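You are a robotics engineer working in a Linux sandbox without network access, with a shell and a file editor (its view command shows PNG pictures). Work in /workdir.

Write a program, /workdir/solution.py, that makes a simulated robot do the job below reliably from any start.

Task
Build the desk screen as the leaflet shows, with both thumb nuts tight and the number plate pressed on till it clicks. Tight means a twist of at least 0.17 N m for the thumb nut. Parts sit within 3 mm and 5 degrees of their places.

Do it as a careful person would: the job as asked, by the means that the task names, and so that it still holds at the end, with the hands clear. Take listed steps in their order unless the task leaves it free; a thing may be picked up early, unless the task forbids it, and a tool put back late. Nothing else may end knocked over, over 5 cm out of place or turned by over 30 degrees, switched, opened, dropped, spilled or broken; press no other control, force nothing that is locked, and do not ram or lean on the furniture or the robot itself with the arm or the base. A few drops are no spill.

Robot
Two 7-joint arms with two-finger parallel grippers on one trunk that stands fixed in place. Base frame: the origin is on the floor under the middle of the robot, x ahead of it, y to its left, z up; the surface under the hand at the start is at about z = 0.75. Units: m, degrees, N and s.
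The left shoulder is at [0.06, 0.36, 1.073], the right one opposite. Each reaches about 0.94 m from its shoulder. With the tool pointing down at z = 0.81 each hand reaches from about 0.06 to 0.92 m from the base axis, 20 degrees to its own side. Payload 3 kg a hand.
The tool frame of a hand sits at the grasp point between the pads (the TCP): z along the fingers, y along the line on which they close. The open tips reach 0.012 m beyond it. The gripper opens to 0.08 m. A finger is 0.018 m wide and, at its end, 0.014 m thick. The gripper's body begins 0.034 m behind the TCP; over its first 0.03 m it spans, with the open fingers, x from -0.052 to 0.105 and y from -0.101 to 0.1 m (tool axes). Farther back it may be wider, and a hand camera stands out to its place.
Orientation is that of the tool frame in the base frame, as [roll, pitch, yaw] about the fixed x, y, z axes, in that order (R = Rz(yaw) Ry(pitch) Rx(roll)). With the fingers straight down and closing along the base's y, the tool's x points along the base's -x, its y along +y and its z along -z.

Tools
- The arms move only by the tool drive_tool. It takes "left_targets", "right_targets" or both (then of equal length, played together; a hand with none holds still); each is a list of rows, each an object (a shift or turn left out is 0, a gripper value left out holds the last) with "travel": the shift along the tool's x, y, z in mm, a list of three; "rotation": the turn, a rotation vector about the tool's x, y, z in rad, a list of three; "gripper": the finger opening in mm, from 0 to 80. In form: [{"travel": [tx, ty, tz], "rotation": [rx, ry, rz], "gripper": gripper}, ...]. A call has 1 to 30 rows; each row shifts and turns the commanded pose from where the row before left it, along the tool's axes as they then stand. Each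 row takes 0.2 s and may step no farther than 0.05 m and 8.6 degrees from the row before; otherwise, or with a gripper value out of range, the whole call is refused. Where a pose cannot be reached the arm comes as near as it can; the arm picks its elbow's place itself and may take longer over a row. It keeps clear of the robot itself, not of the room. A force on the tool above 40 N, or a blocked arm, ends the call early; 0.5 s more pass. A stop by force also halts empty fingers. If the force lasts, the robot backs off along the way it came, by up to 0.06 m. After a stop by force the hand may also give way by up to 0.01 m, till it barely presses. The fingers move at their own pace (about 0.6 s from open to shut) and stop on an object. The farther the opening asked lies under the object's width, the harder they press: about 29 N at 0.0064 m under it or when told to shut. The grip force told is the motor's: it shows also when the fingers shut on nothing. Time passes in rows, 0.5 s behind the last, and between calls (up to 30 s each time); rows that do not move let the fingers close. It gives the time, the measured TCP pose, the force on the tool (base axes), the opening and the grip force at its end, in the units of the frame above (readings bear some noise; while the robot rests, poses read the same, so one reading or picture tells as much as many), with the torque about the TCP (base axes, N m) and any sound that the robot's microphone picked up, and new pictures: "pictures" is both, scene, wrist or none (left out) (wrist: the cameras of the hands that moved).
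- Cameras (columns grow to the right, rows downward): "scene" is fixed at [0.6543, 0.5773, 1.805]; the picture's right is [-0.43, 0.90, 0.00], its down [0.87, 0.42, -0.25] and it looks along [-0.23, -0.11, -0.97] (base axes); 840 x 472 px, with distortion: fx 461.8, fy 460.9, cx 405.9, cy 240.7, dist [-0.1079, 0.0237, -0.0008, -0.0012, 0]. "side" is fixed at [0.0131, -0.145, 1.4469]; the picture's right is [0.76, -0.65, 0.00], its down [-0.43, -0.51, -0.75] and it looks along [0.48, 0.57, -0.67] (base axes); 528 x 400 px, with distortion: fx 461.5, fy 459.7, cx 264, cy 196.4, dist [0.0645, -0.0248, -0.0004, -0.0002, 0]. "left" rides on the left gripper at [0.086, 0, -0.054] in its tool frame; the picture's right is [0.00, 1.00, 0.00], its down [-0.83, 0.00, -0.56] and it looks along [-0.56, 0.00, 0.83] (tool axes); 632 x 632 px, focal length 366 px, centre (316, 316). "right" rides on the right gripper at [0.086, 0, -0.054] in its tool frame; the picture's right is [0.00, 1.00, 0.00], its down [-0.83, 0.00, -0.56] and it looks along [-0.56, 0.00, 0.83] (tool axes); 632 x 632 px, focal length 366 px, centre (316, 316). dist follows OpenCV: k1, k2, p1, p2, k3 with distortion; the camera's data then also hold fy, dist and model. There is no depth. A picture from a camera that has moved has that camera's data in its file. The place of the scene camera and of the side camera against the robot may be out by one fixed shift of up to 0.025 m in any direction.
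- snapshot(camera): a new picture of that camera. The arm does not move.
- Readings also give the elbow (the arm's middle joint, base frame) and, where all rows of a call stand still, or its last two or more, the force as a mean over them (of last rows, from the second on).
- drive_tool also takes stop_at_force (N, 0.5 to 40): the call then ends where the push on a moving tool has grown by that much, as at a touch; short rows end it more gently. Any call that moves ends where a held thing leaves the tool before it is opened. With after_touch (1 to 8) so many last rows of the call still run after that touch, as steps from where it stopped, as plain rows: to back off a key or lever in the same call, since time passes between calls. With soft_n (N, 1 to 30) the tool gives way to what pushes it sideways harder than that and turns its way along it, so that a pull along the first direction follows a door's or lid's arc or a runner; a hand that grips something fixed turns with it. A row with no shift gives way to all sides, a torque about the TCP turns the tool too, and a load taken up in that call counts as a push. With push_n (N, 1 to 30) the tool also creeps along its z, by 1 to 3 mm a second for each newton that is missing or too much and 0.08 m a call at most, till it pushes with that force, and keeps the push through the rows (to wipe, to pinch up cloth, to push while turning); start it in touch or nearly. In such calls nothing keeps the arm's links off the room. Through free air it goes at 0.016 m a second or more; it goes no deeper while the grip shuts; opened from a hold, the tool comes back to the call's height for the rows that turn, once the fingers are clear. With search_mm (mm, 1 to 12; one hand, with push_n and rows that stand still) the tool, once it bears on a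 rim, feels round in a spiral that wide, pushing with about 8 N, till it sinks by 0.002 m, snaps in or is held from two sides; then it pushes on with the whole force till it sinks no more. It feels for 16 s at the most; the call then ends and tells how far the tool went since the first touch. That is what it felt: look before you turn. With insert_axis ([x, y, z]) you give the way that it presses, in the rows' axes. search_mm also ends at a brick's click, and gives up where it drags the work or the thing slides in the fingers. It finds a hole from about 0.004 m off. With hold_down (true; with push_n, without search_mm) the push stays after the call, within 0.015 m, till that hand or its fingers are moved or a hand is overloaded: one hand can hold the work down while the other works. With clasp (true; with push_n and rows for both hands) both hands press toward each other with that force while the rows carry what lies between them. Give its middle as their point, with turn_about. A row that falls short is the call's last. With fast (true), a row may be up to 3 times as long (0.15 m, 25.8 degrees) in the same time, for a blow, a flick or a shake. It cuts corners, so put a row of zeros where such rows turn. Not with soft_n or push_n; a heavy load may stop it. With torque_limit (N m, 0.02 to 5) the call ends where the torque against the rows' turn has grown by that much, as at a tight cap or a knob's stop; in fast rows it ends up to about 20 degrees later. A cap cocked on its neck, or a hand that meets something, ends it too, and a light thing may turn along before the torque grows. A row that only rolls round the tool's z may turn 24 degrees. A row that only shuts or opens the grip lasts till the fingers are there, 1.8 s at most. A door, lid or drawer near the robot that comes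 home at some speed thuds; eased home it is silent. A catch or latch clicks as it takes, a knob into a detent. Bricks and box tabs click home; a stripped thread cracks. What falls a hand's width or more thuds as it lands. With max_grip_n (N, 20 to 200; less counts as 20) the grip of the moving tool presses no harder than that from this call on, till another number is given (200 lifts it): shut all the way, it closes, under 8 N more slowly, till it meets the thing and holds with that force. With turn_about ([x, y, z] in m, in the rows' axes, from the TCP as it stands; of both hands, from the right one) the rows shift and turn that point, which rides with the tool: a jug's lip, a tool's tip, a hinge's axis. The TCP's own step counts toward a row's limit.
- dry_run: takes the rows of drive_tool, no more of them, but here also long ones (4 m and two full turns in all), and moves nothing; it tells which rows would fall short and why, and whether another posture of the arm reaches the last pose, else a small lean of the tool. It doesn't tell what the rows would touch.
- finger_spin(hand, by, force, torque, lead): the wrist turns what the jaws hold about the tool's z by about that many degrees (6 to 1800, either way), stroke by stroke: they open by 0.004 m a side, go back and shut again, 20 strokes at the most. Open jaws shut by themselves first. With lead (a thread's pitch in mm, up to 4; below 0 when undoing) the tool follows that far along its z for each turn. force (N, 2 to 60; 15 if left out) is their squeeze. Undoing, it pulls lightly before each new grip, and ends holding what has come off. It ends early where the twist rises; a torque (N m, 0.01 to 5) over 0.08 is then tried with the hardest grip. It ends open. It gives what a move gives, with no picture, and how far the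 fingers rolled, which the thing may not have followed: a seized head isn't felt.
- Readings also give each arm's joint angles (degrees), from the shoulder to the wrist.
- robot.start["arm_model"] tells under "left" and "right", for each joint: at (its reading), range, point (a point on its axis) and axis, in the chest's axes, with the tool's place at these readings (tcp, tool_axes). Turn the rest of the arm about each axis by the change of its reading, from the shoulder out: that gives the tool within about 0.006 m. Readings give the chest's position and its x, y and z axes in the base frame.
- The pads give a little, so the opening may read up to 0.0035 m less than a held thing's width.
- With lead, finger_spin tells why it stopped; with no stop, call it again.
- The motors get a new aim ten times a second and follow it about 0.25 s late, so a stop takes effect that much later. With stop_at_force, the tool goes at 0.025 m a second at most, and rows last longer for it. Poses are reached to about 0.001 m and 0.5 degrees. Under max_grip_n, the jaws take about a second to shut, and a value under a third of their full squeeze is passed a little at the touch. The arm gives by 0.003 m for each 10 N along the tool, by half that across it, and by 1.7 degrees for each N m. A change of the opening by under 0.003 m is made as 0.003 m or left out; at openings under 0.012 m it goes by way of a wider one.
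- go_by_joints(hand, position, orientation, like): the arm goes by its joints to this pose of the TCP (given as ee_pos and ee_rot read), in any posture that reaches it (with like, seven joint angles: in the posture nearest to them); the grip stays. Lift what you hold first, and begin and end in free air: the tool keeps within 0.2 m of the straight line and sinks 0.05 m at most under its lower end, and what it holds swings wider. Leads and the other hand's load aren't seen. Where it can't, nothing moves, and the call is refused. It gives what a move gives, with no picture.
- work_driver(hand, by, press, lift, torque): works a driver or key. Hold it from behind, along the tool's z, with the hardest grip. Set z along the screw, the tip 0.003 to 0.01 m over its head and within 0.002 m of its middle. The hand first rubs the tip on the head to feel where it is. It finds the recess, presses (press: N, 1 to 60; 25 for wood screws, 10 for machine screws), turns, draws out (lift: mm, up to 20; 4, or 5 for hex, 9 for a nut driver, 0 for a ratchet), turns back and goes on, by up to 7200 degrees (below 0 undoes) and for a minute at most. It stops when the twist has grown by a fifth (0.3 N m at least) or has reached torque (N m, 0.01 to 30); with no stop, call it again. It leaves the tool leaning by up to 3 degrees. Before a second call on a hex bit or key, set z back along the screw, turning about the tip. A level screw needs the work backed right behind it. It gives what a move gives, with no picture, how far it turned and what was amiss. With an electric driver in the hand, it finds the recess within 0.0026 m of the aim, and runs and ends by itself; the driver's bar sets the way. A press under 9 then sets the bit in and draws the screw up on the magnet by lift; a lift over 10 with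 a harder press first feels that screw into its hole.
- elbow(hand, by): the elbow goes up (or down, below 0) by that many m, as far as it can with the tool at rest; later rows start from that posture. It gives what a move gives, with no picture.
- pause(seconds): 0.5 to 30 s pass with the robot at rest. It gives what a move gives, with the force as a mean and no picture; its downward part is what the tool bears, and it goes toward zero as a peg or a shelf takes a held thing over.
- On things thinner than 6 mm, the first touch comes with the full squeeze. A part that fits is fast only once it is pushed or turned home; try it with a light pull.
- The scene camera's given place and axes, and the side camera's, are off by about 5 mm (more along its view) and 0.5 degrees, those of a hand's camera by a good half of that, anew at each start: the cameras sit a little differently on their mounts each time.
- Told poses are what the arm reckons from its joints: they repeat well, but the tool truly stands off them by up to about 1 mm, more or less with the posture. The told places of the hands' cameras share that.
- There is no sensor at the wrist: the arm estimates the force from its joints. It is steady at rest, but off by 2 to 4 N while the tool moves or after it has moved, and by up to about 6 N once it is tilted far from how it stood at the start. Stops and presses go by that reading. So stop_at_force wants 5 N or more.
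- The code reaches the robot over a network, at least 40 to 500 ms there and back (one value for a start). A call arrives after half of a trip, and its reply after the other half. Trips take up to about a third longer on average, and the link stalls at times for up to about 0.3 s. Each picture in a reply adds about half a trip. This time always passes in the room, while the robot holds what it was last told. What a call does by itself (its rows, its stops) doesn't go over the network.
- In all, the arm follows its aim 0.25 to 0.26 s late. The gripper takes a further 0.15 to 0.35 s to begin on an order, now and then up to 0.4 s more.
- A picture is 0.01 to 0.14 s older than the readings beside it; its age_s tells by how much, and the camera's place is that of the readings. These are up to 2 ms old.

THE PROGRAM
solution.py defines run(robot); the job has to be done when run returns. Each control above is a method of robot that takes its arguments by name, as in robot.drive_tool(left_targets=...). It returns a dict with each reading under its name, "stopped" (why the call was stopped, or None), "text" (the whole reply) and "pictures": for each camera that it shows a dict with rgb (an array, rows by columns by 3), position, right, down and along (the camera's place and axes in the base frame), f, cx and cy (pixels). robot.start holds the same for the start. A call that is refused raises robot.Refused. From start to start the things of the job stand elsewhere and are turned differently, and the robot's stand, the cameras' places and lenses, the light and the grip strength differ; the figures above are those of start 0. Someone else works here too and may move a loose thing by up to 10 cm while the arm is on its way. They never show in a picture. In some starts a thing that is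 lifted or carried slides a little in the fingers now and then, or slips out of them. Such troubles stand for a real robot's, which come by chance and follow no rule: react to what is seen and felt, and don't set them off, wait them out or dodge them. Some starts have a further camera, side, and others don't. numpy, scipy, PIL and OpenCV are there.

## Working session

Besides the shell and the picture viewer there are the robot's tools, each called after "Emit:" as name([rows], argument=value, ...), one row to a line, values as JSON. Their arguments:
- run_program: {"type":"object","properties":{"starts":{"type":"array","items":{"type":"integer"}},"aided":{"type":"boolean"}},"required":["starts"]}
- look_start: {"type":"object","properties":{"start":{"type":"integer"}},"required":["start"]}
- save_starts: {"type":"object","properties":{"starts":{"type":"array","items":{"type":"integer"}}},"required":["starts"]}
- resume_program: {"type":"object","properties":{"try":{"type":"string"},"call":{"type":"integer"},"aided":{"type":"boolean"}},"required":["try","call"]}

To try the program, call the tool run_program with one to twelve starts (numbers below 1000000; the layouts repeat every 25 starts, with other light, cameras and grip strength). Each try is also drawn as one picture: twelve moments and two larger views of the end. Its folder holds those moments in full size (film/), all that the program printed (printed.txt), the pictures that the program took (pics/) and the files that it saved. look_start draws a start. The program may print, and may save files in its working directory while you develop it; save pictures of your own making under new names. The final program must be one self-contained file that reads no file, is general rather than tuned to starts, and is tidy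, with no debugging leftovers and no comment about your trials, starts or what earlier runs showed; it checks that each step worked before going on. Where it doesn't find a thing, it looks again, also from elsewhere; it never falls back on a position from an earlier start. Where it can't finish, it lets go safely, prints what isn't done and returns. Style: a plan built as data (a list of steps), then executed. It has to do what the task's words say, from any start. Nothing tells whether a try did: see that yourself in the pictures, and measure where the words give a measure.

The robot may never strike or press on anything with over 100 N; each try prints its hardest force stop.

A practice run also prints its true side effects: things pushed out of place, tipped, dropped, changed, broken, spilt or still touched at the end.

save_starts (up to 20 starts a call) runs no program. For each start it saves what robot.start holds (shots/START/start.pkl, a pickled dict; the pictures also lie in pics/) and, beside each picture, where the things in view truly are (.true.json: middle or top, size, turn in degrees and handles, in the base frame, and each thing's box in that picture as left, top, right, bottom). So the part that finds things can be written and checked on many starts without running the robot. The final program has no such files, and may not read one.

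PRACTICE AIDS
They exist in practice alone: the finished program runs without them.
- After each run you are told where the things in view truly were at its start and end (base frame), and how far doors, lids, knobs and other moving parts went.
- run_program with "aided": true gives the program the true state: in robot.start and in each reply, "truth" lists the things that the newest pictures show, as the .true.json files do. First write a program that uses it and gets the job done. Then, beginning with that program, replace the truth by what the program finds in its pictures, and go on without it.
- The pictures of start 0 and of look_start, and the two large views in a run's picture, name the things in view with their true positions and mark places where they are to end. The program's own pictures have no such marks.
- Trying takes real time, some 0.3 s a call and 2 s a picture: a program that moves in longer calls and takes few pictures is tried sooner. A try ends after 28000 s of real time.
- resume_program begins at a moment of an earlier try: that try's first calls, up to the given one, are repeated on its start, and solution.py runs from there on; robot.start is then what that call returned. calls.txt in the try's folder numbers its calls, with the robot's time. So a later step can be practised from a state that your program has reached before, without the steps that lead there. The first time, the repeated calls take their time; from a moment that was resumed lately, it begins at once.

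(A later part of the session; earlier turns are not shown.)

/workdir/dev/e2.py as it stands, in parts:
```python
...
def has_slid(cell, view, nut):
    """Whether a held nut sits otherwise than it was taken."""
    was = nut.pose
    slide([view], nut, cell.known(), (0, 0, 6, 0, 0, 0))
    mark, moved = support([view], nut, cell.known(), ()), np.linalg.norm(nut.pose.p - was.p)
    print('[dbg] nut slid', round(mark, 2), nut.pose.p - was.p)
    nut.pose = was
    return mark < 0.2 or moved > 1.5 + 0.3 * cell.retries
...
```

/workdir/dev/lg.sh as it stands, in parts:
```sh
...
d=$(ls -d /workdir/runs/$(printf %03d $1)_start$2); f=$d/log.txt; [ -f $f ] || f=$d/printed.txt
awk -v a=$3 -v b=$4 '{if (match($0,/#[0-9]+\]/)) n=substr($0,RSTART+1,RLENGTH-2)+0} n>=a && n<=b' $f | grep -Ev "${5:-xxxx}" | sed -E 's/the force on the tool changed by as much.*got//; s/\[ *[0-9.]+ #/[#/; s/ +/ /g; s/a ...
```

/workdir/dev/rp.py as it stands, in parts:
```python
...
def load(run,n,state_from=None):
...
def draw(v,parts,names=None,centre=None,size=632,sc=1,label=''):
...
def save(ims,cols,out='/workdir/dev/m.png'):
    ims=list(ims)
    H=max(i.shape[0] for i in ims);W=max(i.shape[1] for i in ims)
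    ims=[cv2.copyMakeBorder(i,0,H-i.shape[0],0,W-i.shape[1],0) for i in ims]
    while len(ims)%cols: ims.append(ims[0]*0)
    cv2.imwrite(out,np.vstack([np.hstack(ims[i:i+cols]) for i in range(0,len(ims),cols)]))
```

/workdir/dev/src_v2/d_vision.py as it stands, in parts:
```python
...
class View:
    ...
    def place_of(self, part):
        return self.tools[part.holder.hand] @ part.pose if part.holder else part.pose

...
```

```bash
cd /workdir && f(){ sed -E 's/the force on the tool changed by as much.*got//; s/\[ *[0-9.]+ #/[#/; s/ +/ /g; s/array//g' | cut -c1-${W:-190}; }; echo 26; grep -B3 "TROUBLE.*slipped" runs/020_start26/log.txt | f;  grep -B7 -A9 "TROUBLE.*not where" runs/020_start26/log.txt | f; echo 29;  grep -B8 "TROUBLE.*not where" runs/020_start29/log.txt | f; echo 27; awk '/TRANSFER second thumb/{on=1} /TROUBLE/{on=0} on' runs/020_start27/log.txt | grep -v "settle\|TEXT" | f; grep -h "nut slid\|nut height [0-9]" runs/020_start*/log.txt | sed -E 's/\[dbg\] nut//; s/ +/ /g; s/(\.[0-9][0-9])[0-9]+/\1/g' | tr '\n' ';'
```

```text
26
[#144] feel False miss [ 0.55 -0.14 0.26 0.1 -0.01 0.25] F [-0.6 -0.5 -2.4] T [0.08, -0.15, -0.17] q [ 98 43 -64 138 66 42 -22]
[#145] truth top rail [477. 151. 822.] -5.0 0
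[#146] TEXT heard: thud | stopped in row 7 (left hand): the held thing left the tool; the commanded pose is now the measured one ('l', ([476.7, 150.6, 962. ]), ([ 0.1, -1.5, 0.6]))
[#146] TROUBLE Trouble the top rail slipped out of the fingers
[#201] locate second thumb nut [69] q0.58 moved [-0.12 -1.03 0.61 -0.01 -0.01 0. ] [459.85 199.55 772.19] y-4.72 t0.00
[#201] locate second thumb nut [69] q0.55 moved [-0.16 -1.08 0.22 -0. 0. 0. ] [459.8 199.5 772.22] y-4.72 t0.00
[#201] locate second thumb nut [69] q0.57 moved [ 0.04 -0.86 -0.82 -0. 0. 0. ] [460.03 199.7 772.18] y-3.22 t0.00
[#201] locate second thumb nut [69] q0.58 moved [-0.08 -0.95 -0.89 -0. 0. 0. ] [459.86 199.63 772.11] y-6.22 t0.00
[#201] locate second thumb nut [69] q0.59 moved [-0.1 -1.01 1.18 0. 0. 0. ] [459.87 199.56 772.18] y-4.72 t0.00
[#202] truth thumb nut [540. 178. 780.] -94.0 0
[#202] locate second thumb nut [70] q0.27 moved [ 0.48 0.48 -0.29 -0. -0. 0. ] [460.39 200. 771.89] y-4.72 t0.00
[#202] TROUBLE Trouble the second thumb nut is not where it was
While trying to screw the second thumb nut tight: the second thumb nut is not where it was
[#204] weigh fittings board 71 q0.92 [480.5 206.94 749.15] y-4.53 t0.00
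[#204] locate second thumb nut [71] q0.10 moved [-4.5 0.03 0.02 -0. -0. -0.05] [455.44 200.93 772.02] y-4.57 t0.00
[#204] locate second thumb nut [71] q0.95 moved [ 0.47 0.34 -0.01 0. 0. 0.1 ] [539.33 179.9 771.99] y0.10 t0.00
[#204] locate second thumb nut [71] q0.58 moved [ 0.22 -0.27 -0.05 0. -0. 0.14] [508.09 249.29 771.95] y0.14 t0.00
[#204] locate second thumb nut [71] q0.56 moved [ 0.25 -0.21 -0.07 -0. 0. -0.01] [582.11 243.36 771.93] y-0.01 t0.00
[#204] locate second thumb nut [71] q0.39 moved [ 0.16 -0.26 -0.01 0. 0. -0. ] [333.02 285.31 771.99] y0.00 t0.00
[#204] TRANSFER second thumb nut left 45 place [154. -0. 218.] grip [ 0. 0. 16.] 0
[#205] locate second post [72] q0.77 moved [ 0.19 -1.26 0.31 0. 0.05 0.63] [619.45 378.99 762.11] y162.80 t0.08
29
[#161] locate foot [54] q0.86 moved [ 1.7 0.95 0.66 0.22 -0.39 -0.3 ] [529.05 348.43 750.21] y3.16 t0.45
[dbg] height top rail 0.95 [0. 0. 0. 0. 0. 0.]
[#161] STEP lay the top rail over the studs True 0
[#161] TRANSFER first thumb nut left 45 place [-154. 0. 218.] grip [ 0. 0. 16.] 0
[#164] locate second post [55] q0.86 moved [ 0.65 -1.15 0.44 -0.12 -0.09 -1.82] [378.19 337.84 761.52] y2.16 t0.01
[#166] locate first thumb nut [56] q0.63 moved [ 0.26 0.13 0.22 -0. -0. 0. ] [594.42 64.1 772.23] y-20.78 t0.00
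[#167] truth thumb nut [621. 12. 779.] -112.0 0
[#167] locate first thumb nut [57] q0.20 moved [ 0.14 0.84 -0.2 0. 0. -0. ] [594.85 64.84 772.04] y-20.78 t0.00
[#167] TROUBLE Trouble the first thumb nut is not where it was
27
[#174] TRANSFER second thumb nut left 45 place [154. -0. 218.] grip [ 0. 0. 16.] 0
[#175] locate second post [59] q0.67 moved [-0.23 -0.63 -0.36 -0.13 0. -1.75] [656.01 418.5 762.06] y159.62 t0.05
[#177] locate second thumb nut [60] q0.49 moved [-0. 0.16 0.39 -0. 0. 0. ] [511.95 103.17 772.38] y-8.77 t0.00
[#177] locate second thumb nut [60] q0.49 moved [-0. 0.16 0.38 -0. -0. 0. ] [511.95 103.17 772.38] y-8.77 t0.00
[#177] locate second thumb nut [60] q0.50 moved [-0.03 0.04 -0.65 -0. -0. 0. ] [511.9 103.05 772.35] y-7.27 t0.00
[#177] locate second thumb nut [60] q0.48 moved [-0.09 -0.01 -0.78 -0. -0. 0. ] [511.84 103.01 772.22] y-10.27 t0.00
[#177] locate second thumb nut [60] q0.48 moved [-0.06 0.01 1.24 -0. -0. 0. ] [511.87 103.03 772.24] y-8.77 t0.00
[#178] locate second thumb nut [61] q0.79 moved [ 0.32 0.13 0.12 -0. 0. 0. ] [512.24 103.14 772.47] y-7.27 t0.00
[#180] feel False miss [-0.1 0.15 1.15 0.17 -0.22 -0.13] F [ 0. 1. -1.1] T [-0.03, 0.03, 0.12] q [ 100 64 -68 126 79 58 -115]
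[#181] grip 0 23.2 30.1 [ 0.1 0.9 -1. ]
[#182] truth thumb nut [512. 103. 804.] -100.0 0
[#182] feel False miss [ 0.2 0.05 -0.15 0.17 -0.22 -0.13] F [-0.2 0.5 -0.4] T [-0.31, -0.12, -0.27] q [ 102 62 -71 127 76 60 -114]
[#183] truth thumb nut [512. 103. 824.] -100.0 0
[#184] truth thumb nut [ 592. 272. 1002.] 9.0 0
[#185] truth thumb nut [ 660. 417. 1001.] 100.0 0
[dbg] nut slid 0.56 [0. 0. 3.]
[#186] truth thumb nut [ 534. 147. 1000.] -69.0 0
[#187] truth thumb nut [512. 102. 820.] -98.0 0
[#188] truth thumb nut [512. 103. 799.] -97.0 0
[#189] feel True miss [ 0.18 -0.59 7.8 0. 0. -0.13] F [-0.5 -0.2 -0.4] T [-0.06, 0.02, 0.26] q [ 100 63 -69 126 78 58 -114]
[#190] grip 38 38.1 0.2 [-0.6 -0.3 -0.6]
[#193] TRANSFER second thumb nut left 45 place [154. -0. 218.] grip [ 0. 0. 16.] 0
[#194] locate second post [64] q0.61 moved [-0.36 0.57 0.17 0.05 0.03 -1.97] [656.15 417.84 762.23] y157.65 t0.01
[#196] locate second thumb nut [65] q0.56 moved [ 0.01 0.11 0.43 -0. -0. 0. ] [511.83 102.32 772.41] y-9.93 t0.00
[#196] locate second thumb nut [65] q0.56 moved [ 0.01 0.11 0.41 -0. -0. 0. ] [511.83 102.32 772.41] y-9.93 t0.00
[#196] locate second thumb nut [65] q0.53 moved [ 0.01 0.13 -0.52 -0. -0. -0. ] [511.83 102.34 772.48] y-8.43 t0.00
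[#196] locate second thumb nut [65] q0.59 moved [ 0.01 0.07 -0.57 -0. 0. 0. ] [511.82 102.27 772.43] y-11.43 t0.00
[#196] locate second thumb nut [65] q0.57 moved [-0. 0.08 1.44 -0. -0. -0. ] [511.8 102.29 772.44] y-9.93 t0.00
[#197] locate second thumb nut [66] q0.80 moved [ 0.07 0.02 -0.1 -0. -0. -0. ] [511.89 102.28 772.33] y-11.43 t0.00
[#198] feel False miss [ 0.08 -0.27 0.17 0.2 -0.04 -0.17] F [0. 0.5 0.6] T [-0.15, 0.0, 0.19] q [ 103 71 -72 125 84 65 -120]
[#199] grip 0 23.5 29.8 [0. 0.6 0.6]
[#200] feel False miss [-0.22 0.13 0.57 0.2 -0.04 -0.17] F [ 0.1 0.9 -2.5] T [-0.03, 0.13, -0.21] q [ 104 69 -75 126 81 66 -119]
[#202] truth thumb nut [ 592. 272. 1005.] 11.0 0
[#203] truth thumb nut [ 661. 416. 1005.] 104.0 0
[dbg] nut slid 0.53 [0. 0. 0.]
[#203] locate second post [67] q0.84 moved [ 0.8 -0.49 -0.06 -0.02 -0.04 2.92] [655.6 418.6 762.16] y160.57 t0.03
[#204] truth thumb nut [660. 417. 988.] 104.0 0
[#206] truth thumb nut [660. 417. 981.] 104.0 0
[#206] feel True miss [ 0.11 -0.44 6.24 0.04 -0.2 -0.05] F [0.3 0.5 1.2] T [-0.1, 0.0, 0.15] q [ 62 78 -98 107 76 94 54]
[dbg] nut height 6.235151713121809
[#207] twist (270,) {'push_n': 4} None -169.9 [ 53 30 -65 111 32 60 -196]
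[dbg] nut height after 5.235151713121809
[#209] truth thumb nut [658. 419. 977.] -169.0 1
[#211] grip 0 23.8 29.9 [ 0.3 0.4 -0.1]
[#212] twist (24, 1.5) {'torque_limit': 0.32} stopped in row 3 (left hand): the torque grew by the amount asked; the -32.7 [ -4 14 -2 114 2 52 -40]
[#213] grip 38 37.5 0.0 [ 0.4 1. -0.2]
[#215] locate second thumb nut [68] q0.59 moved [-0.08 -1.02 0.25 -0. -0. -0. ] [659.33 418.18 968.44] y-169.55 t0.00
[#215] locate second thumb nut [68] q0.59 moved [-0.08 -1.02 0.25 -0. -0. -0. ] [659.33 418.18 968.44] y-169.55 t0.00
[#215] locate second thumb nut [68] q0.57 moved [-0.21 -1.19 -0.8 -0. -0. 0. ] [659.4 418.37 968.4 ] y-168.05 t0.00
[#215] locate second thumb nut [68] q0.55 moved [-0.08 -1.02 -0.79 -0. -0. -0. ] [659.36 418.18 968.4 ] y-171.05 t0.00
[#215] locate second thumb nut [68] q0.51 moved [ 0.27 -1.25 1.32 -0. 0. 0. ] [658.95 418.35 968.51] y-169.55 t0.00
[dbg] nut [659.33 418.18 968.44]
[#215] STEP screw the second thumb nut tight True 1
[#215] TRANSFER number plate left 45 place [ 0. 0. 218.] grip [ 0. 0. 21.] 0
[#216] locate first thumb nut [69] q0.66 moved [ 0.68 -1.24 0.06 0. -0. 0. ] [368.46 516.94 968.35] y121.94 t0.00
[#217] locate second thumb nut [70] q0.60 moved [-0.41 -0.03 -0.12 -0. -0. 0. ] [659.73 418.29 968.32] y-169.55 t0.00
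[#219] locate number plate [71] q0.90 moved [ 0.41 -0.13 0.16 -0. -0.02 -0.1 ] [457.24 166.21 772.04] y-10.03 t0.03
[#220] locate number plate [72] q0.90 moved [ 0.18 0.14 -0.46 0.08 -0.11 0.02] [457.44 166.32 771.57] y-10.01 t0.16
[#221] feel False miss [ 0.07 -0.02 0.16 -0.05 0.24 -0.27] F [ 0.4 -0.1 0.2] T [0.03, 0.04, 0.23] q [ 12 18 11 147 -12 16 25]
[#222] grip 0 5.1000000000000005 29.8 [0.4 0.1 0.2]
[#223] truth number plate [457. 166. 816.] -10.0 0
[#223] feel False miss [ 0.27 0.38 0.06 -0.05 0.24 0.23] F [ 0.2 -0.4 -1.5] T [-0.02, -0.09, -0.08] q [ 11 14 13 148 -9 19 23]
[#224] truth number plate [457. 166. 836.] -10.0 0
[#225] truth number plate [ 514. 467. 1036.] -19.0 0
[#228] locate foot [73] q0.85 moved [-0.79 0.33 -0.4 -0.15 0.01 0.12] [512.54 467.21 749.78] y-18.64 t0.15
[#228] locate number plate HELD [73] q0.88 moved [ 0. -0. -0.13 0. -0.14 0. ] [ 0.1 -0. 21.39] y180.00 t179.86
[#229] truth number plate [ 514. 467. 1010.] -19.0 0
[#229] locate number plate HELD [74] q0.93 moved [ 0.78 0.03 -1.56 -0.03 0.68 0.05] [-0.41 0.02 22.95] y179.95 t179.46
[#230] locate foot [75] q0.85 moved [-0.71 0.37 -0.41 -0.16 0.02 0.15] [512.62 467.22 749.77] y-18.61 t0.16
[#230] locate number plate HELD [75] q0.86 moved [-0.85 -0. 1.85 -0. -1.18 0. ] [-0. 0.02 21.1 ] y179.95 t179.37
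[#231] truth number plate [ 514. 468. 1000.] -19.0 0
[#232] truth number plate [514. 468. 991.] -19.0 0
[#232] feel False miss [ 0.1 0.39 0.13 -0.1 0.11 0.16] F [-0.3 0.9 -1.1] T [0.03, -0.03, 0.25] q [ -4 -7 -9 140 -2 49 -30]
[#233] locate foot [76] q0.83 moved [-0.66 0.35 -0.38 -0.1 -0. 0.16] [512.67 467.18 749.8 ] y-18.60 t0.10
[#233] locate number plate HELD [76] q0.86 moved [ 0.37 -0. 0.39 -0. 0.41 0. ] [-0.22 0.02 20.7 ] y179.95 t179.78
[#234] feel True miss [-0.2 -0.01 5.33 -0.23 -0.27 0.16] F [-0.6 -0.4 -0.4] T [0.22, -0.06, 0.08] q [ -4 -8 -9 140 -2 48 -31]
[#235] locate foot [77] q0.81 moved [-0.8 0.2 -0.72 0.07 0.05 0.18] [512.48 467.09 749.46] y-18.58 t0.08
[#235] locate number plate HELD [77] q0.88 moved [-0.24 0. 0.56 0. 0.11 0. ] [ 0.06 0.02 20.14] y179.95 t179.88
[#235] LOWERED number plate [-0.16 -0.03 2.28 -0.13 0.19 0.16] [-0.6 -0.5 -0.6]
[#236] truth number plate [514. 468. 988.] -19.0 0
[#238] grip 19 18.9 0.0 [ 0. -0.3 -1.3]
[#240] locate foot [78] q0.83 moved [-0.65 0.31 -0.43 -0.09 0.01 0.17] [512.67 467.15 749.75] y-18.59 t0.09
[dbg] height number plate 0.7 [0. 0. 0. 0. 0. 0.]
[#240] STEP press the number plate on till it clicks True 0
[#243] STEP take the hands clear True 0
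The desk screen is built.
 slid 0.49 [0. 0. 0.43]; height 6.37; slid 0.5 [0. 0. 0.43]; height 6.21; slid 0.49 [0. 0. 0.43]; height 6.09; slid 0.56 [0. 0. 3.]; slid 0.53 [0. 0. 0.]; height 6.23; slid 0.49 [ 0. 0. -0.43]; height 5.70; slid 0.47 [ 0. 0. -0.43]; height 6.01; slid 0.53 [0. 0. 0.]; height 6.66; slid 0.54 [0. 0. 0.]; height 6.74; slid 0.6 [0. 0. 0.]; height 5.59; slid 0.48 [0. 0. 0.]; height 5.52; slid 0.6 [0. 0. 0.]; height 5.61; slid 0.59 [0. 0. 0.]; height 5.88; slid 0.65 [ 0. 0. -0.86]; height 5.83; slid 0.71 [0. 0. 0.43]; height 6.38; slid 0.56 [0. 0. 0.]; height 6.02; slid 0.33 [0. 0. 0.43]; height 5.81; slid 0.71 [0. 0. 0.]; height 6.49; slid 0.54 [0. 0. 0.]; height 6.27; slid 0.41 [0. 0. 0.]; height 7.05; slid 0.51 [0. 0. 0.]; height 7.38; slid 0.45 [0. 0. 0.43]; height 9.29; slid 0.44 [0. 0. 0.43]; height 9.29; slid 0.43 [0. 0. 0.]; height 9.09; slid 0.43 [0. 0. 0.]; height 6.29; slid 0.46 [0. 0. 0.43]; height 5.99;
```

```bash
cd /workdir && f(){ sed -E 's/the force on the tool changed by as much.*got//; s/\[ *[0-9.]+ #/[#/; s/ +/ /g; s/array//g' | cut -c1-${W:-170}; }; awk '/TRANSFER second post/{on=1} /STEP stand the second/{on=0} on' runs/020_start36/log.txt | grep -v "TEXT\|truth" | f | head -48
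```

```text
[#29] TRANSFER second post right 45 place [-150. 0. 12.] grip [ 0. 0. 186.] 0
[#30] locate foot [16] q0.86 moved [-0.04 -0.26 -0.15 -0.01 -0. 0.08] [556.64 86.22 749.95] y-24.28 t0.01
[#32] locate second post [17] q0.85 moved [ 0.44 -0.25 0.79 -0.13 0.03 0.07] [ 738.35 -189.64 754.46] y-20.17 t0.13
[#33] locate second post [18] q0.93 moved [-0.16 0.57 -0.13 0.12 -0.14 0.1 ] [ 738.39 -189.05 754.32] y-20.07 t0.12
[#34] settle [0.45 0.35 0.24]
[#35] feel False miss [ 0.45 0.15 -0.36 -0.01 -0.12 0.17] F [-2.2 1.1 0.2] T [-0.05, -0.31, 0.15] q [12 34 2 89 -2 57 35]
[#36] grip 0 22.1 31.0 [-1.5 0.9 -0.6]
[#37] feel False miss [ 0.05 0.15 -0.06 -0.01 -0.12 0.17] F [-2.3 3.7 -0.6] T [-0.41, -0.26, -0.02] q [12 32 2 88 -2 60 35]
[#39] locate second post HELD [19] q0.67 moved [ 0.65 0. -0.92 0.03 0.51 -0.06] [ 1.43 0.1 187.76] y-179.94 t179.49
[#39] locate foot [19] q0.73 moved [ 0.18 -0.28 -0.76 0.01 -0. -0.14] [556.69 85.89 749.2 ] y-24.42 t0.01
[#42] settle [-0.56 0.3 0.2 -0.6 0.22 0.12]
[#43] feel False miss [ 0.01 -0.32 0.06 0.12 0.18 -0.24] F [-1.3 2.7 -2.2] T [-0.2, -0.2, 0.09] q [ 41 19 15 109 -7 53 84]
[#44] locate second post HELD [20] q0.73 moved [-0.07 -0.03 -0.1 -0.05 -1.33 0.04] [ -2.85 -0.11 187.84] y-179.98 t179.18
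[#45] feel False miss [ 0.11 -0.42 -0.04 0.12 0.18 -0.24] F [-1.5 3.1 -2.7] T [-0.34, -0.25, -0.13] q [ 41 18 15 108 -6 55 83]
[#46] locate second post HELD [21] q0.72 moved [ 0.51 -0.03 -0.63 0.06 1.42 -0.09] [ 1.3 0.08 188.49] y-179.88 t179.39
[#46] locate foot [21] q0.64 moved [-0.02 -0.11 0.11 0. 0. -0.01] [556.63 85.8 749.31] y-24.43 t0.00
[#47] settle [ 0.39 -0.41 -0.12 0.39 -0.41 -0.05]
[#48] feel False miss [ 0.34 0.03 -0.49 0.08 0.08 0.01] F [-2.7 0.4 -2.9] T [0.08, -0.3, 0.21] q [ 41 19 15 109 -7 53 84]
[#49] locate second post HELD [22] q0.72 moved [-0.36 0.03 0.56 -0.06 -1.39 -0.01] [ -2.91 -0.11 187.91] y-179.87 t179.21
[#50] feel False miss [-0.16 -0.37 -0.69 -0.04 -0.2 0.01] F [-2.8 0.4 -3.1] T [-0.03, -0.3, 0.02] q [ 41 18 15 108 -6 55 83]
[#51] locate second post HELD [23] q0.66 moved [ 0.24 -0.01 -0.48 0.04 1.41 -0.12] [ 1.47 0.02 188.41] y-179.74 t179.38
[#51] locate foot [23] q0.81 moved [ 0. -0.35 0.23 -0. 0. -0.11] [556.49 85.48 749.53] y-24.54 t0.00
[#53] settle [-0.28 0.16 -0.41 -0.25 0.23 -0.49]
[#54] feel False miss [-0.04 -0.05 -0.25 -0.11 -0.04 0.08] F [-3.6 3. 0.8] T [-0.13, -0.14, 0.05] q [ 41 19 15 109 -7 53 83]
[#55] locate second post HELD [24] q0.72 moved [-0.34 -0. 0.5 -0.1 -0.93 -0.06] [ -1.25 -0.31 187.92] y-179.68 t179.67
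[#56] feel False miss [ 0.56 -0.35 -0.65 -0.23 -0.31 0.18] F [-1.7 4.2 -2. ] T [-0.45, -0.2, -0.11] q [ 41 18 15 108 -7 55 83]
[#57] locate second post HELD [25] q0.68 moved [ 0.26 -0.02 -0.46 0.08 1.32 -0.07] [ 2.82 -0.05 188.36] y-179.61 t179.00
[#57] locate foot [25] q0.72 moved [ 0.78 -0.28 -0.05 0. -0. -0. ] [557.08 84.9 749.48] y-24.54 t0.01
[#59] settle [ 0.09 0.2 -0.35 0.05 0.12 -0.35]
[#60] feel False miss [ 0.27 0.14 0.15 0.01 0. -0.25] F [ 0.6 3.3 -2.9] T [-0.32, 0.17, 0.25] q [ 41 19 15 109 -7 53 84]
[#61] locate second post HELD [26] q0.72 moved [-0.39 -0.01 0.55 -0.04 -1.34 -0.03] [ -1.2 -0.22 187.83] y-179.58 t179.66
[#62] feel False miss [ 0.57 0.14 -0.45 0.01 0. -0.25] F [ 0.2 2.4 -3.6] T [-0.2, -0.02, -0.12] q [ 41 18 15 108 -7 55 84]
[#63] locate second post HELD [27] q0.62 moved [ 0.16 0.01 -0.43 0.06 1.28 -0.05] [ 2.86 -0. 188.25] y-179.53 t179.05
[#63] locate foot [27] q0.75 moved [-0.81 -0.11 -0.23 0. 0. -0.04] [556.3 85.14 749.25] y-24.58 t0.00
[#66] settle [-0.12 0.24 -0.29 -0.11 0.24 -0.34]
[#67] feel False miss [ 0.2 -0.11 -0.42 -0.02 0.17 0.01] F [-2.4 1.2 1.3] T [-0.17, -0.43, 0.05] q [ 41 20 15 109 -7 53 84]
[#68] locate second post HELD [28] q0.74 moved [-0.35 0.02 0.54 0.02 -1.42 0.22] [ -1.45 0.04 187.72] y-179.75 t179.53
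[#69] feel False miss [-0.1 0.49 -0.52 0.08 0.12 0.01] F [-0.9 1.1 -0.8] T [-0.05, -0.22, 0.11] q [ 41 18 15 108 -7 55 83]
[#70] locate second post HELD [29] q0.70 moved [ 0.41 0.01 -0.67 -0.03 1.82 -0.05] [ 4.13 -0.02 188.35] y-179.69 t178.65
[#70] locate foot [29] q0.69 moved [-0.02 0.49 0.03 -0. -0. 0.06] [556.48 85.6 749.28] y-24.52 t0.00
[#71] settle [-0.36 -0.39 -0.06 -0.38 -0.43 -0.08]
[#72] feel False miss [ 0.08 0.6 -0.37 0.07 0.13 -0.09] F [-1.4 5.3 -1.9] T [-0.21, -0.15, 0.13] q [ 41 19 15 109 -8 52 84]
[#73] locate second post HELD [30] q0.68 moved [-0.16 -0.04 0.52 -0.02 -1.22 -0.1 ] [ 0.29 -0.15 187.88] y-179.59 t179.86
[#74] feel False miss [ 0.28 0. -0.37 -0.24 -0.06 0. ] F [-0.7 1.5 -2.2] T [0.02, -0.14, -0.01] q [ 41 18 15 108 -7 55 84]
[#74] TROUBLE Trouble the second post does not go in
While trying to stand the second post in its socket: the second post does not go in
[#75] feel False miss [-0.3 0.3 -0.3 0. 0. 0. ] F [-1.7 4. -1.3] T [-0.36, -0.2, 0.03] q [ 41 17 15 108 -7 56 84]
[#75] TRANSFER second post right 45 place [-150. 0. 12.] grip [ -0.15 0.08 187.88] 0
```

```bash
cd /workdir && grep "truth grooved" runs/020_start36/log.txt | sed -n 8,22p | cut -c1-100; cat > dev/t3.py <<'EOF'
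from rp import *
ims=[]
R='/workdir/runs/020_start36'
for n in (19,20,29):
    v,parts=load(R,n,n+1); p=parts['second post']; c=v.place_of(p)((0,0,90))
    ims.append(draw(v,parts,[],c,210,2,'raw'))
    ims.append(draw(v,parts,['second post'],c,210,2,'fit'))
save(ims[::2]+ims[1::2],3)
EOF
cd dev; python3 t3.py
```

```text
[ 133.2 #38] truth grooved post [ 738. -189.  906.] -20.0 0
[ 139.8 #39] truth grooved post [420. 148. 910.] -24.0 0
[ 142.2 #40] truth grooved post [419. 149. 899.] -24.0 0
[ 148.7 #43] truth grooved post [420. 148. 890.] -25.0 0
[ 212.8 #75] truth grooved post [419. 147. 919.] -24.0 1
[ 215.5 #76] truth grooved post [474. 124. 923.] -24.0 1
[ 218.0 #77] truth grooved post [417. 149. 910.] -24.0 1
[ 240.5 #83] truth grooved post [418. 150. 902.] -24.0 1
[ 242.6 #84] truth grooved post [417. 149. 893.] -24.0 1
[ 256.5 #88] truth grooved post [422. 147. 898.] -24.0 0
[ 269.3 #94] truth grooved post [422. 147. 908.] -24.0 0
[ 312.0 #112] truth grooved post [480. 150. 923.] 1.0 1
[ 356.0 #133] truth grooved post [420. 148. 870.] -24.0 0
```

View /workdir/dev/m.png

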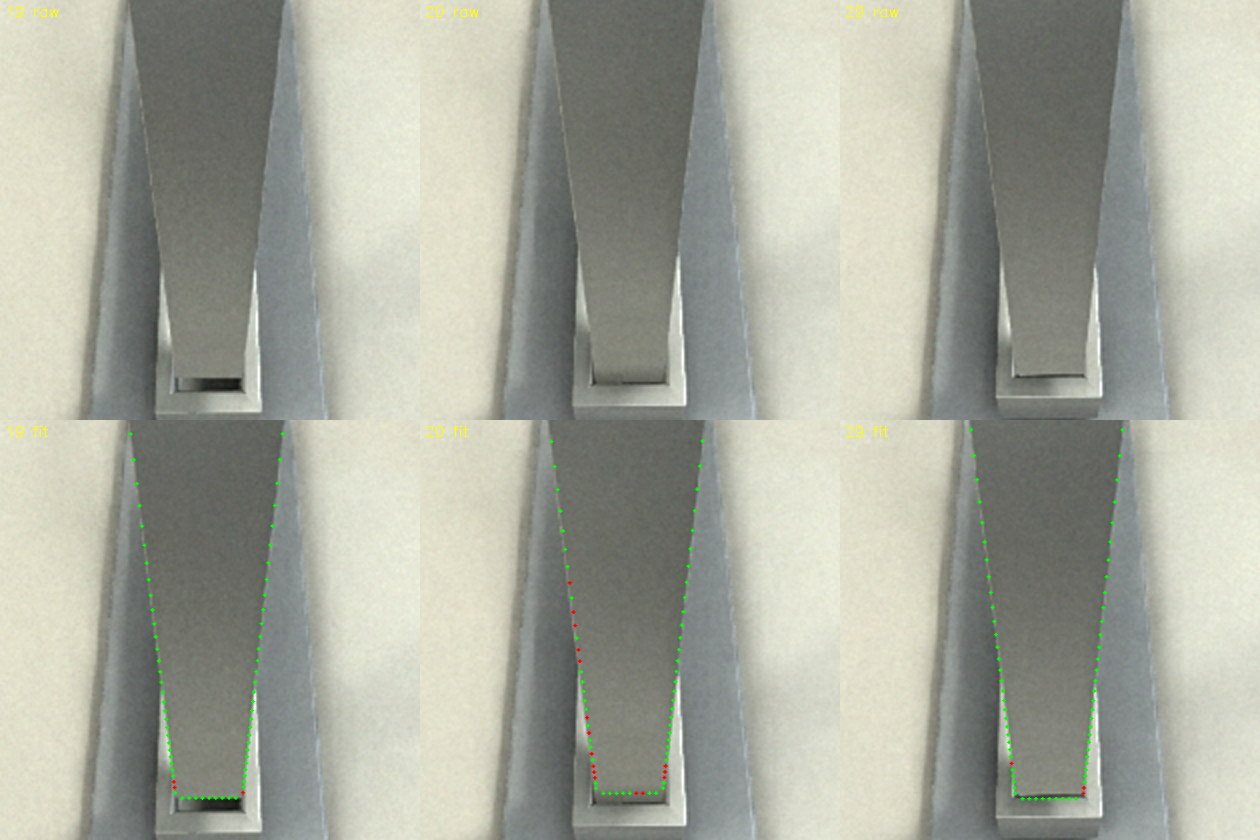

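```bash
cd /workdir && sed -n 1,140p src/h_jobs.py; for r in runs/020_start*; do grep -B1 -E "settle \[[^]]{5,22}\]" $r/log.txt | grep locate | sed -E 's/.*locate ([a-z ]+) \[[0-9]+\] q([0-9.]+).*/\1 \2/; s/(first|second) //'; done | sort | awk '{k=$1 $2; v=$NF; sub(/[0-9.]+$/,"",k); a[k]=a[k] " " v} END{for(k in a) print k, a[k]}'
```

```text
# ---------------------------------------------------------------- taking and placing

NUDGES = ((0, 0), (0, 0), (1.2, 0), (-1.2, 0), (0, 1.0), (0, -1.0))
TIGHT = 0.28        # N m on a thumb nut, well over the 0.17 that it must have


def measure_grip(cell, view, part):
    """Measures how a held part sits between the pads, searching widely if it has slid; tells whether it was seen."""
    was, pivot = part.pose, pivot_of(part)
    fit = lambda: locate([view], part, cell.known(), (4, 0, 4, 0, 2, 0), axes=())
    best = fit(), part.pose
    if best[0] < 0.55:
        for x, z, pitch in itertools.product((-7, 0, 7), (-7, 0, 7), range(-16, 17, 4)):
            part.pose = was.stepped(vec(x, 0, z, 0, pitch, 0), pivot)
            best = max(best, (fit() - 0.15, part.pose), key=lambda found: found[0])
    part.pose = best[1] if best[0] > 0.3 else was
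    return best[0] > 0.3


def has_slid(cell, view, nut):
    """Whether a held nut sits otherwise than it was taken."""
    was = nut.pose
    slide([view], nut, cell.known(), (0, 0, 6, 0, 0, 0))
    mark, moved = support([view], nut, cell.known(), ()), np.linalg.norm(nut.pose.p - was.p)
    print('[dbg] nut slid', round(mark, 2), nut.pose.p - was.p)
    nut.pose = was
    return mark < 0.2 or moved > 1.5 + 0.3 * cell.retries


def watch(cell, arm):
    """A picture of the screen by the other hand, with its place corrected by what it shows."""
    view = arm.other.look()
    if not cell.orient(view):
        cell.foot.strayed = True
        raise Trouble('the screen is not where it was')
    return view


def pick(cell, arm, part, grip):
    """Measures a part, takes it and lifts it a little."""
    yaw, above = heading(part.pose @ grip), part.height - part.grasp + 32
    if part.shape in (POST, NUT):
        cell.study(arm, [yaw], [(part, [min(part.height, POST_TOP) * EZ])])
    else:
        cell.study(arm, [yaw - 90, yaw + 90], [(part, part.ends(part.height))])
    cell.check(arm.look((part.pose @ grip).raised(above), part.width + 14), part)
    tool = part.pose @ grip
    arm.settle(tool.raised(above), np.zeros((1, 3)), 0.5)
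    part.strayed = True
    if arm.feel(tool, 8):
        raise Trouble(f'the hand met something over the {part.name}')
    arm.grip(0)
    if not -4 < arm.opening - part.width < 2:
        raise Trouble(f'the {part.name} is not in the fingers')
    part.origin, part.pose = part.pose, Pose(arm.pose.inv(tool.p) * (1, 0, 1)) @ grip.inv
    part.holder, part.strayed, arm.held = arm, False, part


def take(cell, part):
    """Chooses an arm and a place for a part, measures that place and picks the part up."""
    transfer = best_transfer(cell, part)
    arm, place = transfer.arm, transfer.place
    cell.calibrate(arm)
    sights = [(guide, [spot]) for guide, spot in guides_of(cell, part, place)]
    cell.study(arm, [heading(cell.foot.pose @ place @ transfer.grip)], sights)
    if not part.holder:
        pick(cell, arm, part, transfer.grip)
        arm.feel(arm.aim.raised(25), 15)
        arm.glide(arm.between(arm.aim, arm.aim.raised(20)))
    return arm, place


def let_go(arm):
    """Opens the fingers and draws the hand up and off."""
    part = arm.part_with()
    arm.grip(part.width + 14)
    arm.glide(arm.between(arm.aim, arm.aim.raised(part.height - part.grasp + 35), 20))


def put_back(arm):
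    """Sets the held part down where it was taken from."""
    part = arm.held
    tool = part.origin @ part.pose.inv
    arm.travel(tool.raised(45))
    arm.settle(tool.raised(24), part.pose(part.ends(0)), 0.5)
    arm.feel(tool.raised(-3))
    let_go(arm)
    part.pose, part.strayed = part.origin, True


def hover(cell, arm, place, height, watched=False):
    """Holds the part that high over its seat, and measures both."""
    part = arm.held
    goal = seat_of(cell, part, place).raised(height) @ part.pose.inv
    seen = []
    if part.shape in PANELS:
        arm.travel(goal)
    else:
        seen.append(measure_grip(cell, arm.look(goal), part))
    if part.shape is POST:
        cell.measure(arm.last_view, cell.foot, (2, 2, 0, 0, 0, 0.5))
    if watched:
        seen.append(measure_grip(cell, watch(cell, arm), part))
    if seen and not any(seen) and cell.retries < 2:
        raise Trouble(f'the {part.name} is not to be seen in the fingers')


def post_lookout(cell, arm, place):
    """Brings the held part high over its seat and the other hand to where it can watch; tells whether it can."""
    part = arm.held
    arm.travel(seat_of(cell, part, place).raised(part.entry + 40) @ part.pose.inv)
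    lookout = cell.lookout(arm.other, part, part.ends(0))
    if lookout:
        arm.other.glide(arm.other.route(lookout), opening=80)
        measure_grip(cell, watch(cell, arm), part)
    return bool(lookout)


def lower(cell, arm, place, watched=False):
    """Lowers the held part into its guides until it rests on its seat."""
    part = arm.held

    def remeasure():
        if watched or part.shape not in PANELS:
            measure_grip(cell, watch(cell, arm) if watched else arm.look(), part)

    def seated(within):
        return (arm.pose @ part.pose).p[2] < seat.p[2] + within

    for nudge in NUDGES:
        hover(cell, arm, place, part.entry + 14, watched)
        seat, held = seat_of(cell, part, place), part.pose
        tool = seat @ flat(*nudge, 0) @ held.inv
        arm.settle(tool.raised(part.entry + 4), held(part.ends(0)), 0.5)
        if not arm.feel(tool.raised(max(part.entry - 5, 3))):
            remeasure()
            if abs(part.pose.step_from(held)[4]) < 0.6:
                if not (arm.feel(tool.raised(-4)) and seated(1.5)):
toprail  0.85 0.86 0.86 0.86 0.86 0.87 0.88 0.88 0.88 0.89 0.89 0.89
numberplate  0.90 0.90 0.91 0.92 0.93 0.93 0.94 0.95 0.95
foot  0.85 0.87 0.89 0.91 0.93
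frostedpane  0.83 0.92 0.92 0.94 0.95 0.96 0.96 0.96 0.96 0.96 0.97
thumbnut  0.59 0.61 0.61 0.66 0.66 0.67 0.68 0.70 0.71 0.71 0.75 0.77 0.78 0.78 0.79 0.79 0.80 0.80 0.81 0.84 0.86
pinboard  0.72 0.73 0.74 0.78 0.78 0.79 0.80 0.80 0.80 0.83 0.83 0.84
post  0.85 0.87 0.88 0.88 0.89 0.89 0.90 0.90 0.91 0.91 0.91 0.92 0.92 0.93 0.93 0.93 0.93 0.93 0.93 0.94 0.95 0.95 0.96 0.96
joiningrail  0.91 0.92 0.92 0.92 0.93 0.93 0.93 0.94 0.95 0.95 0.95 0.95
```

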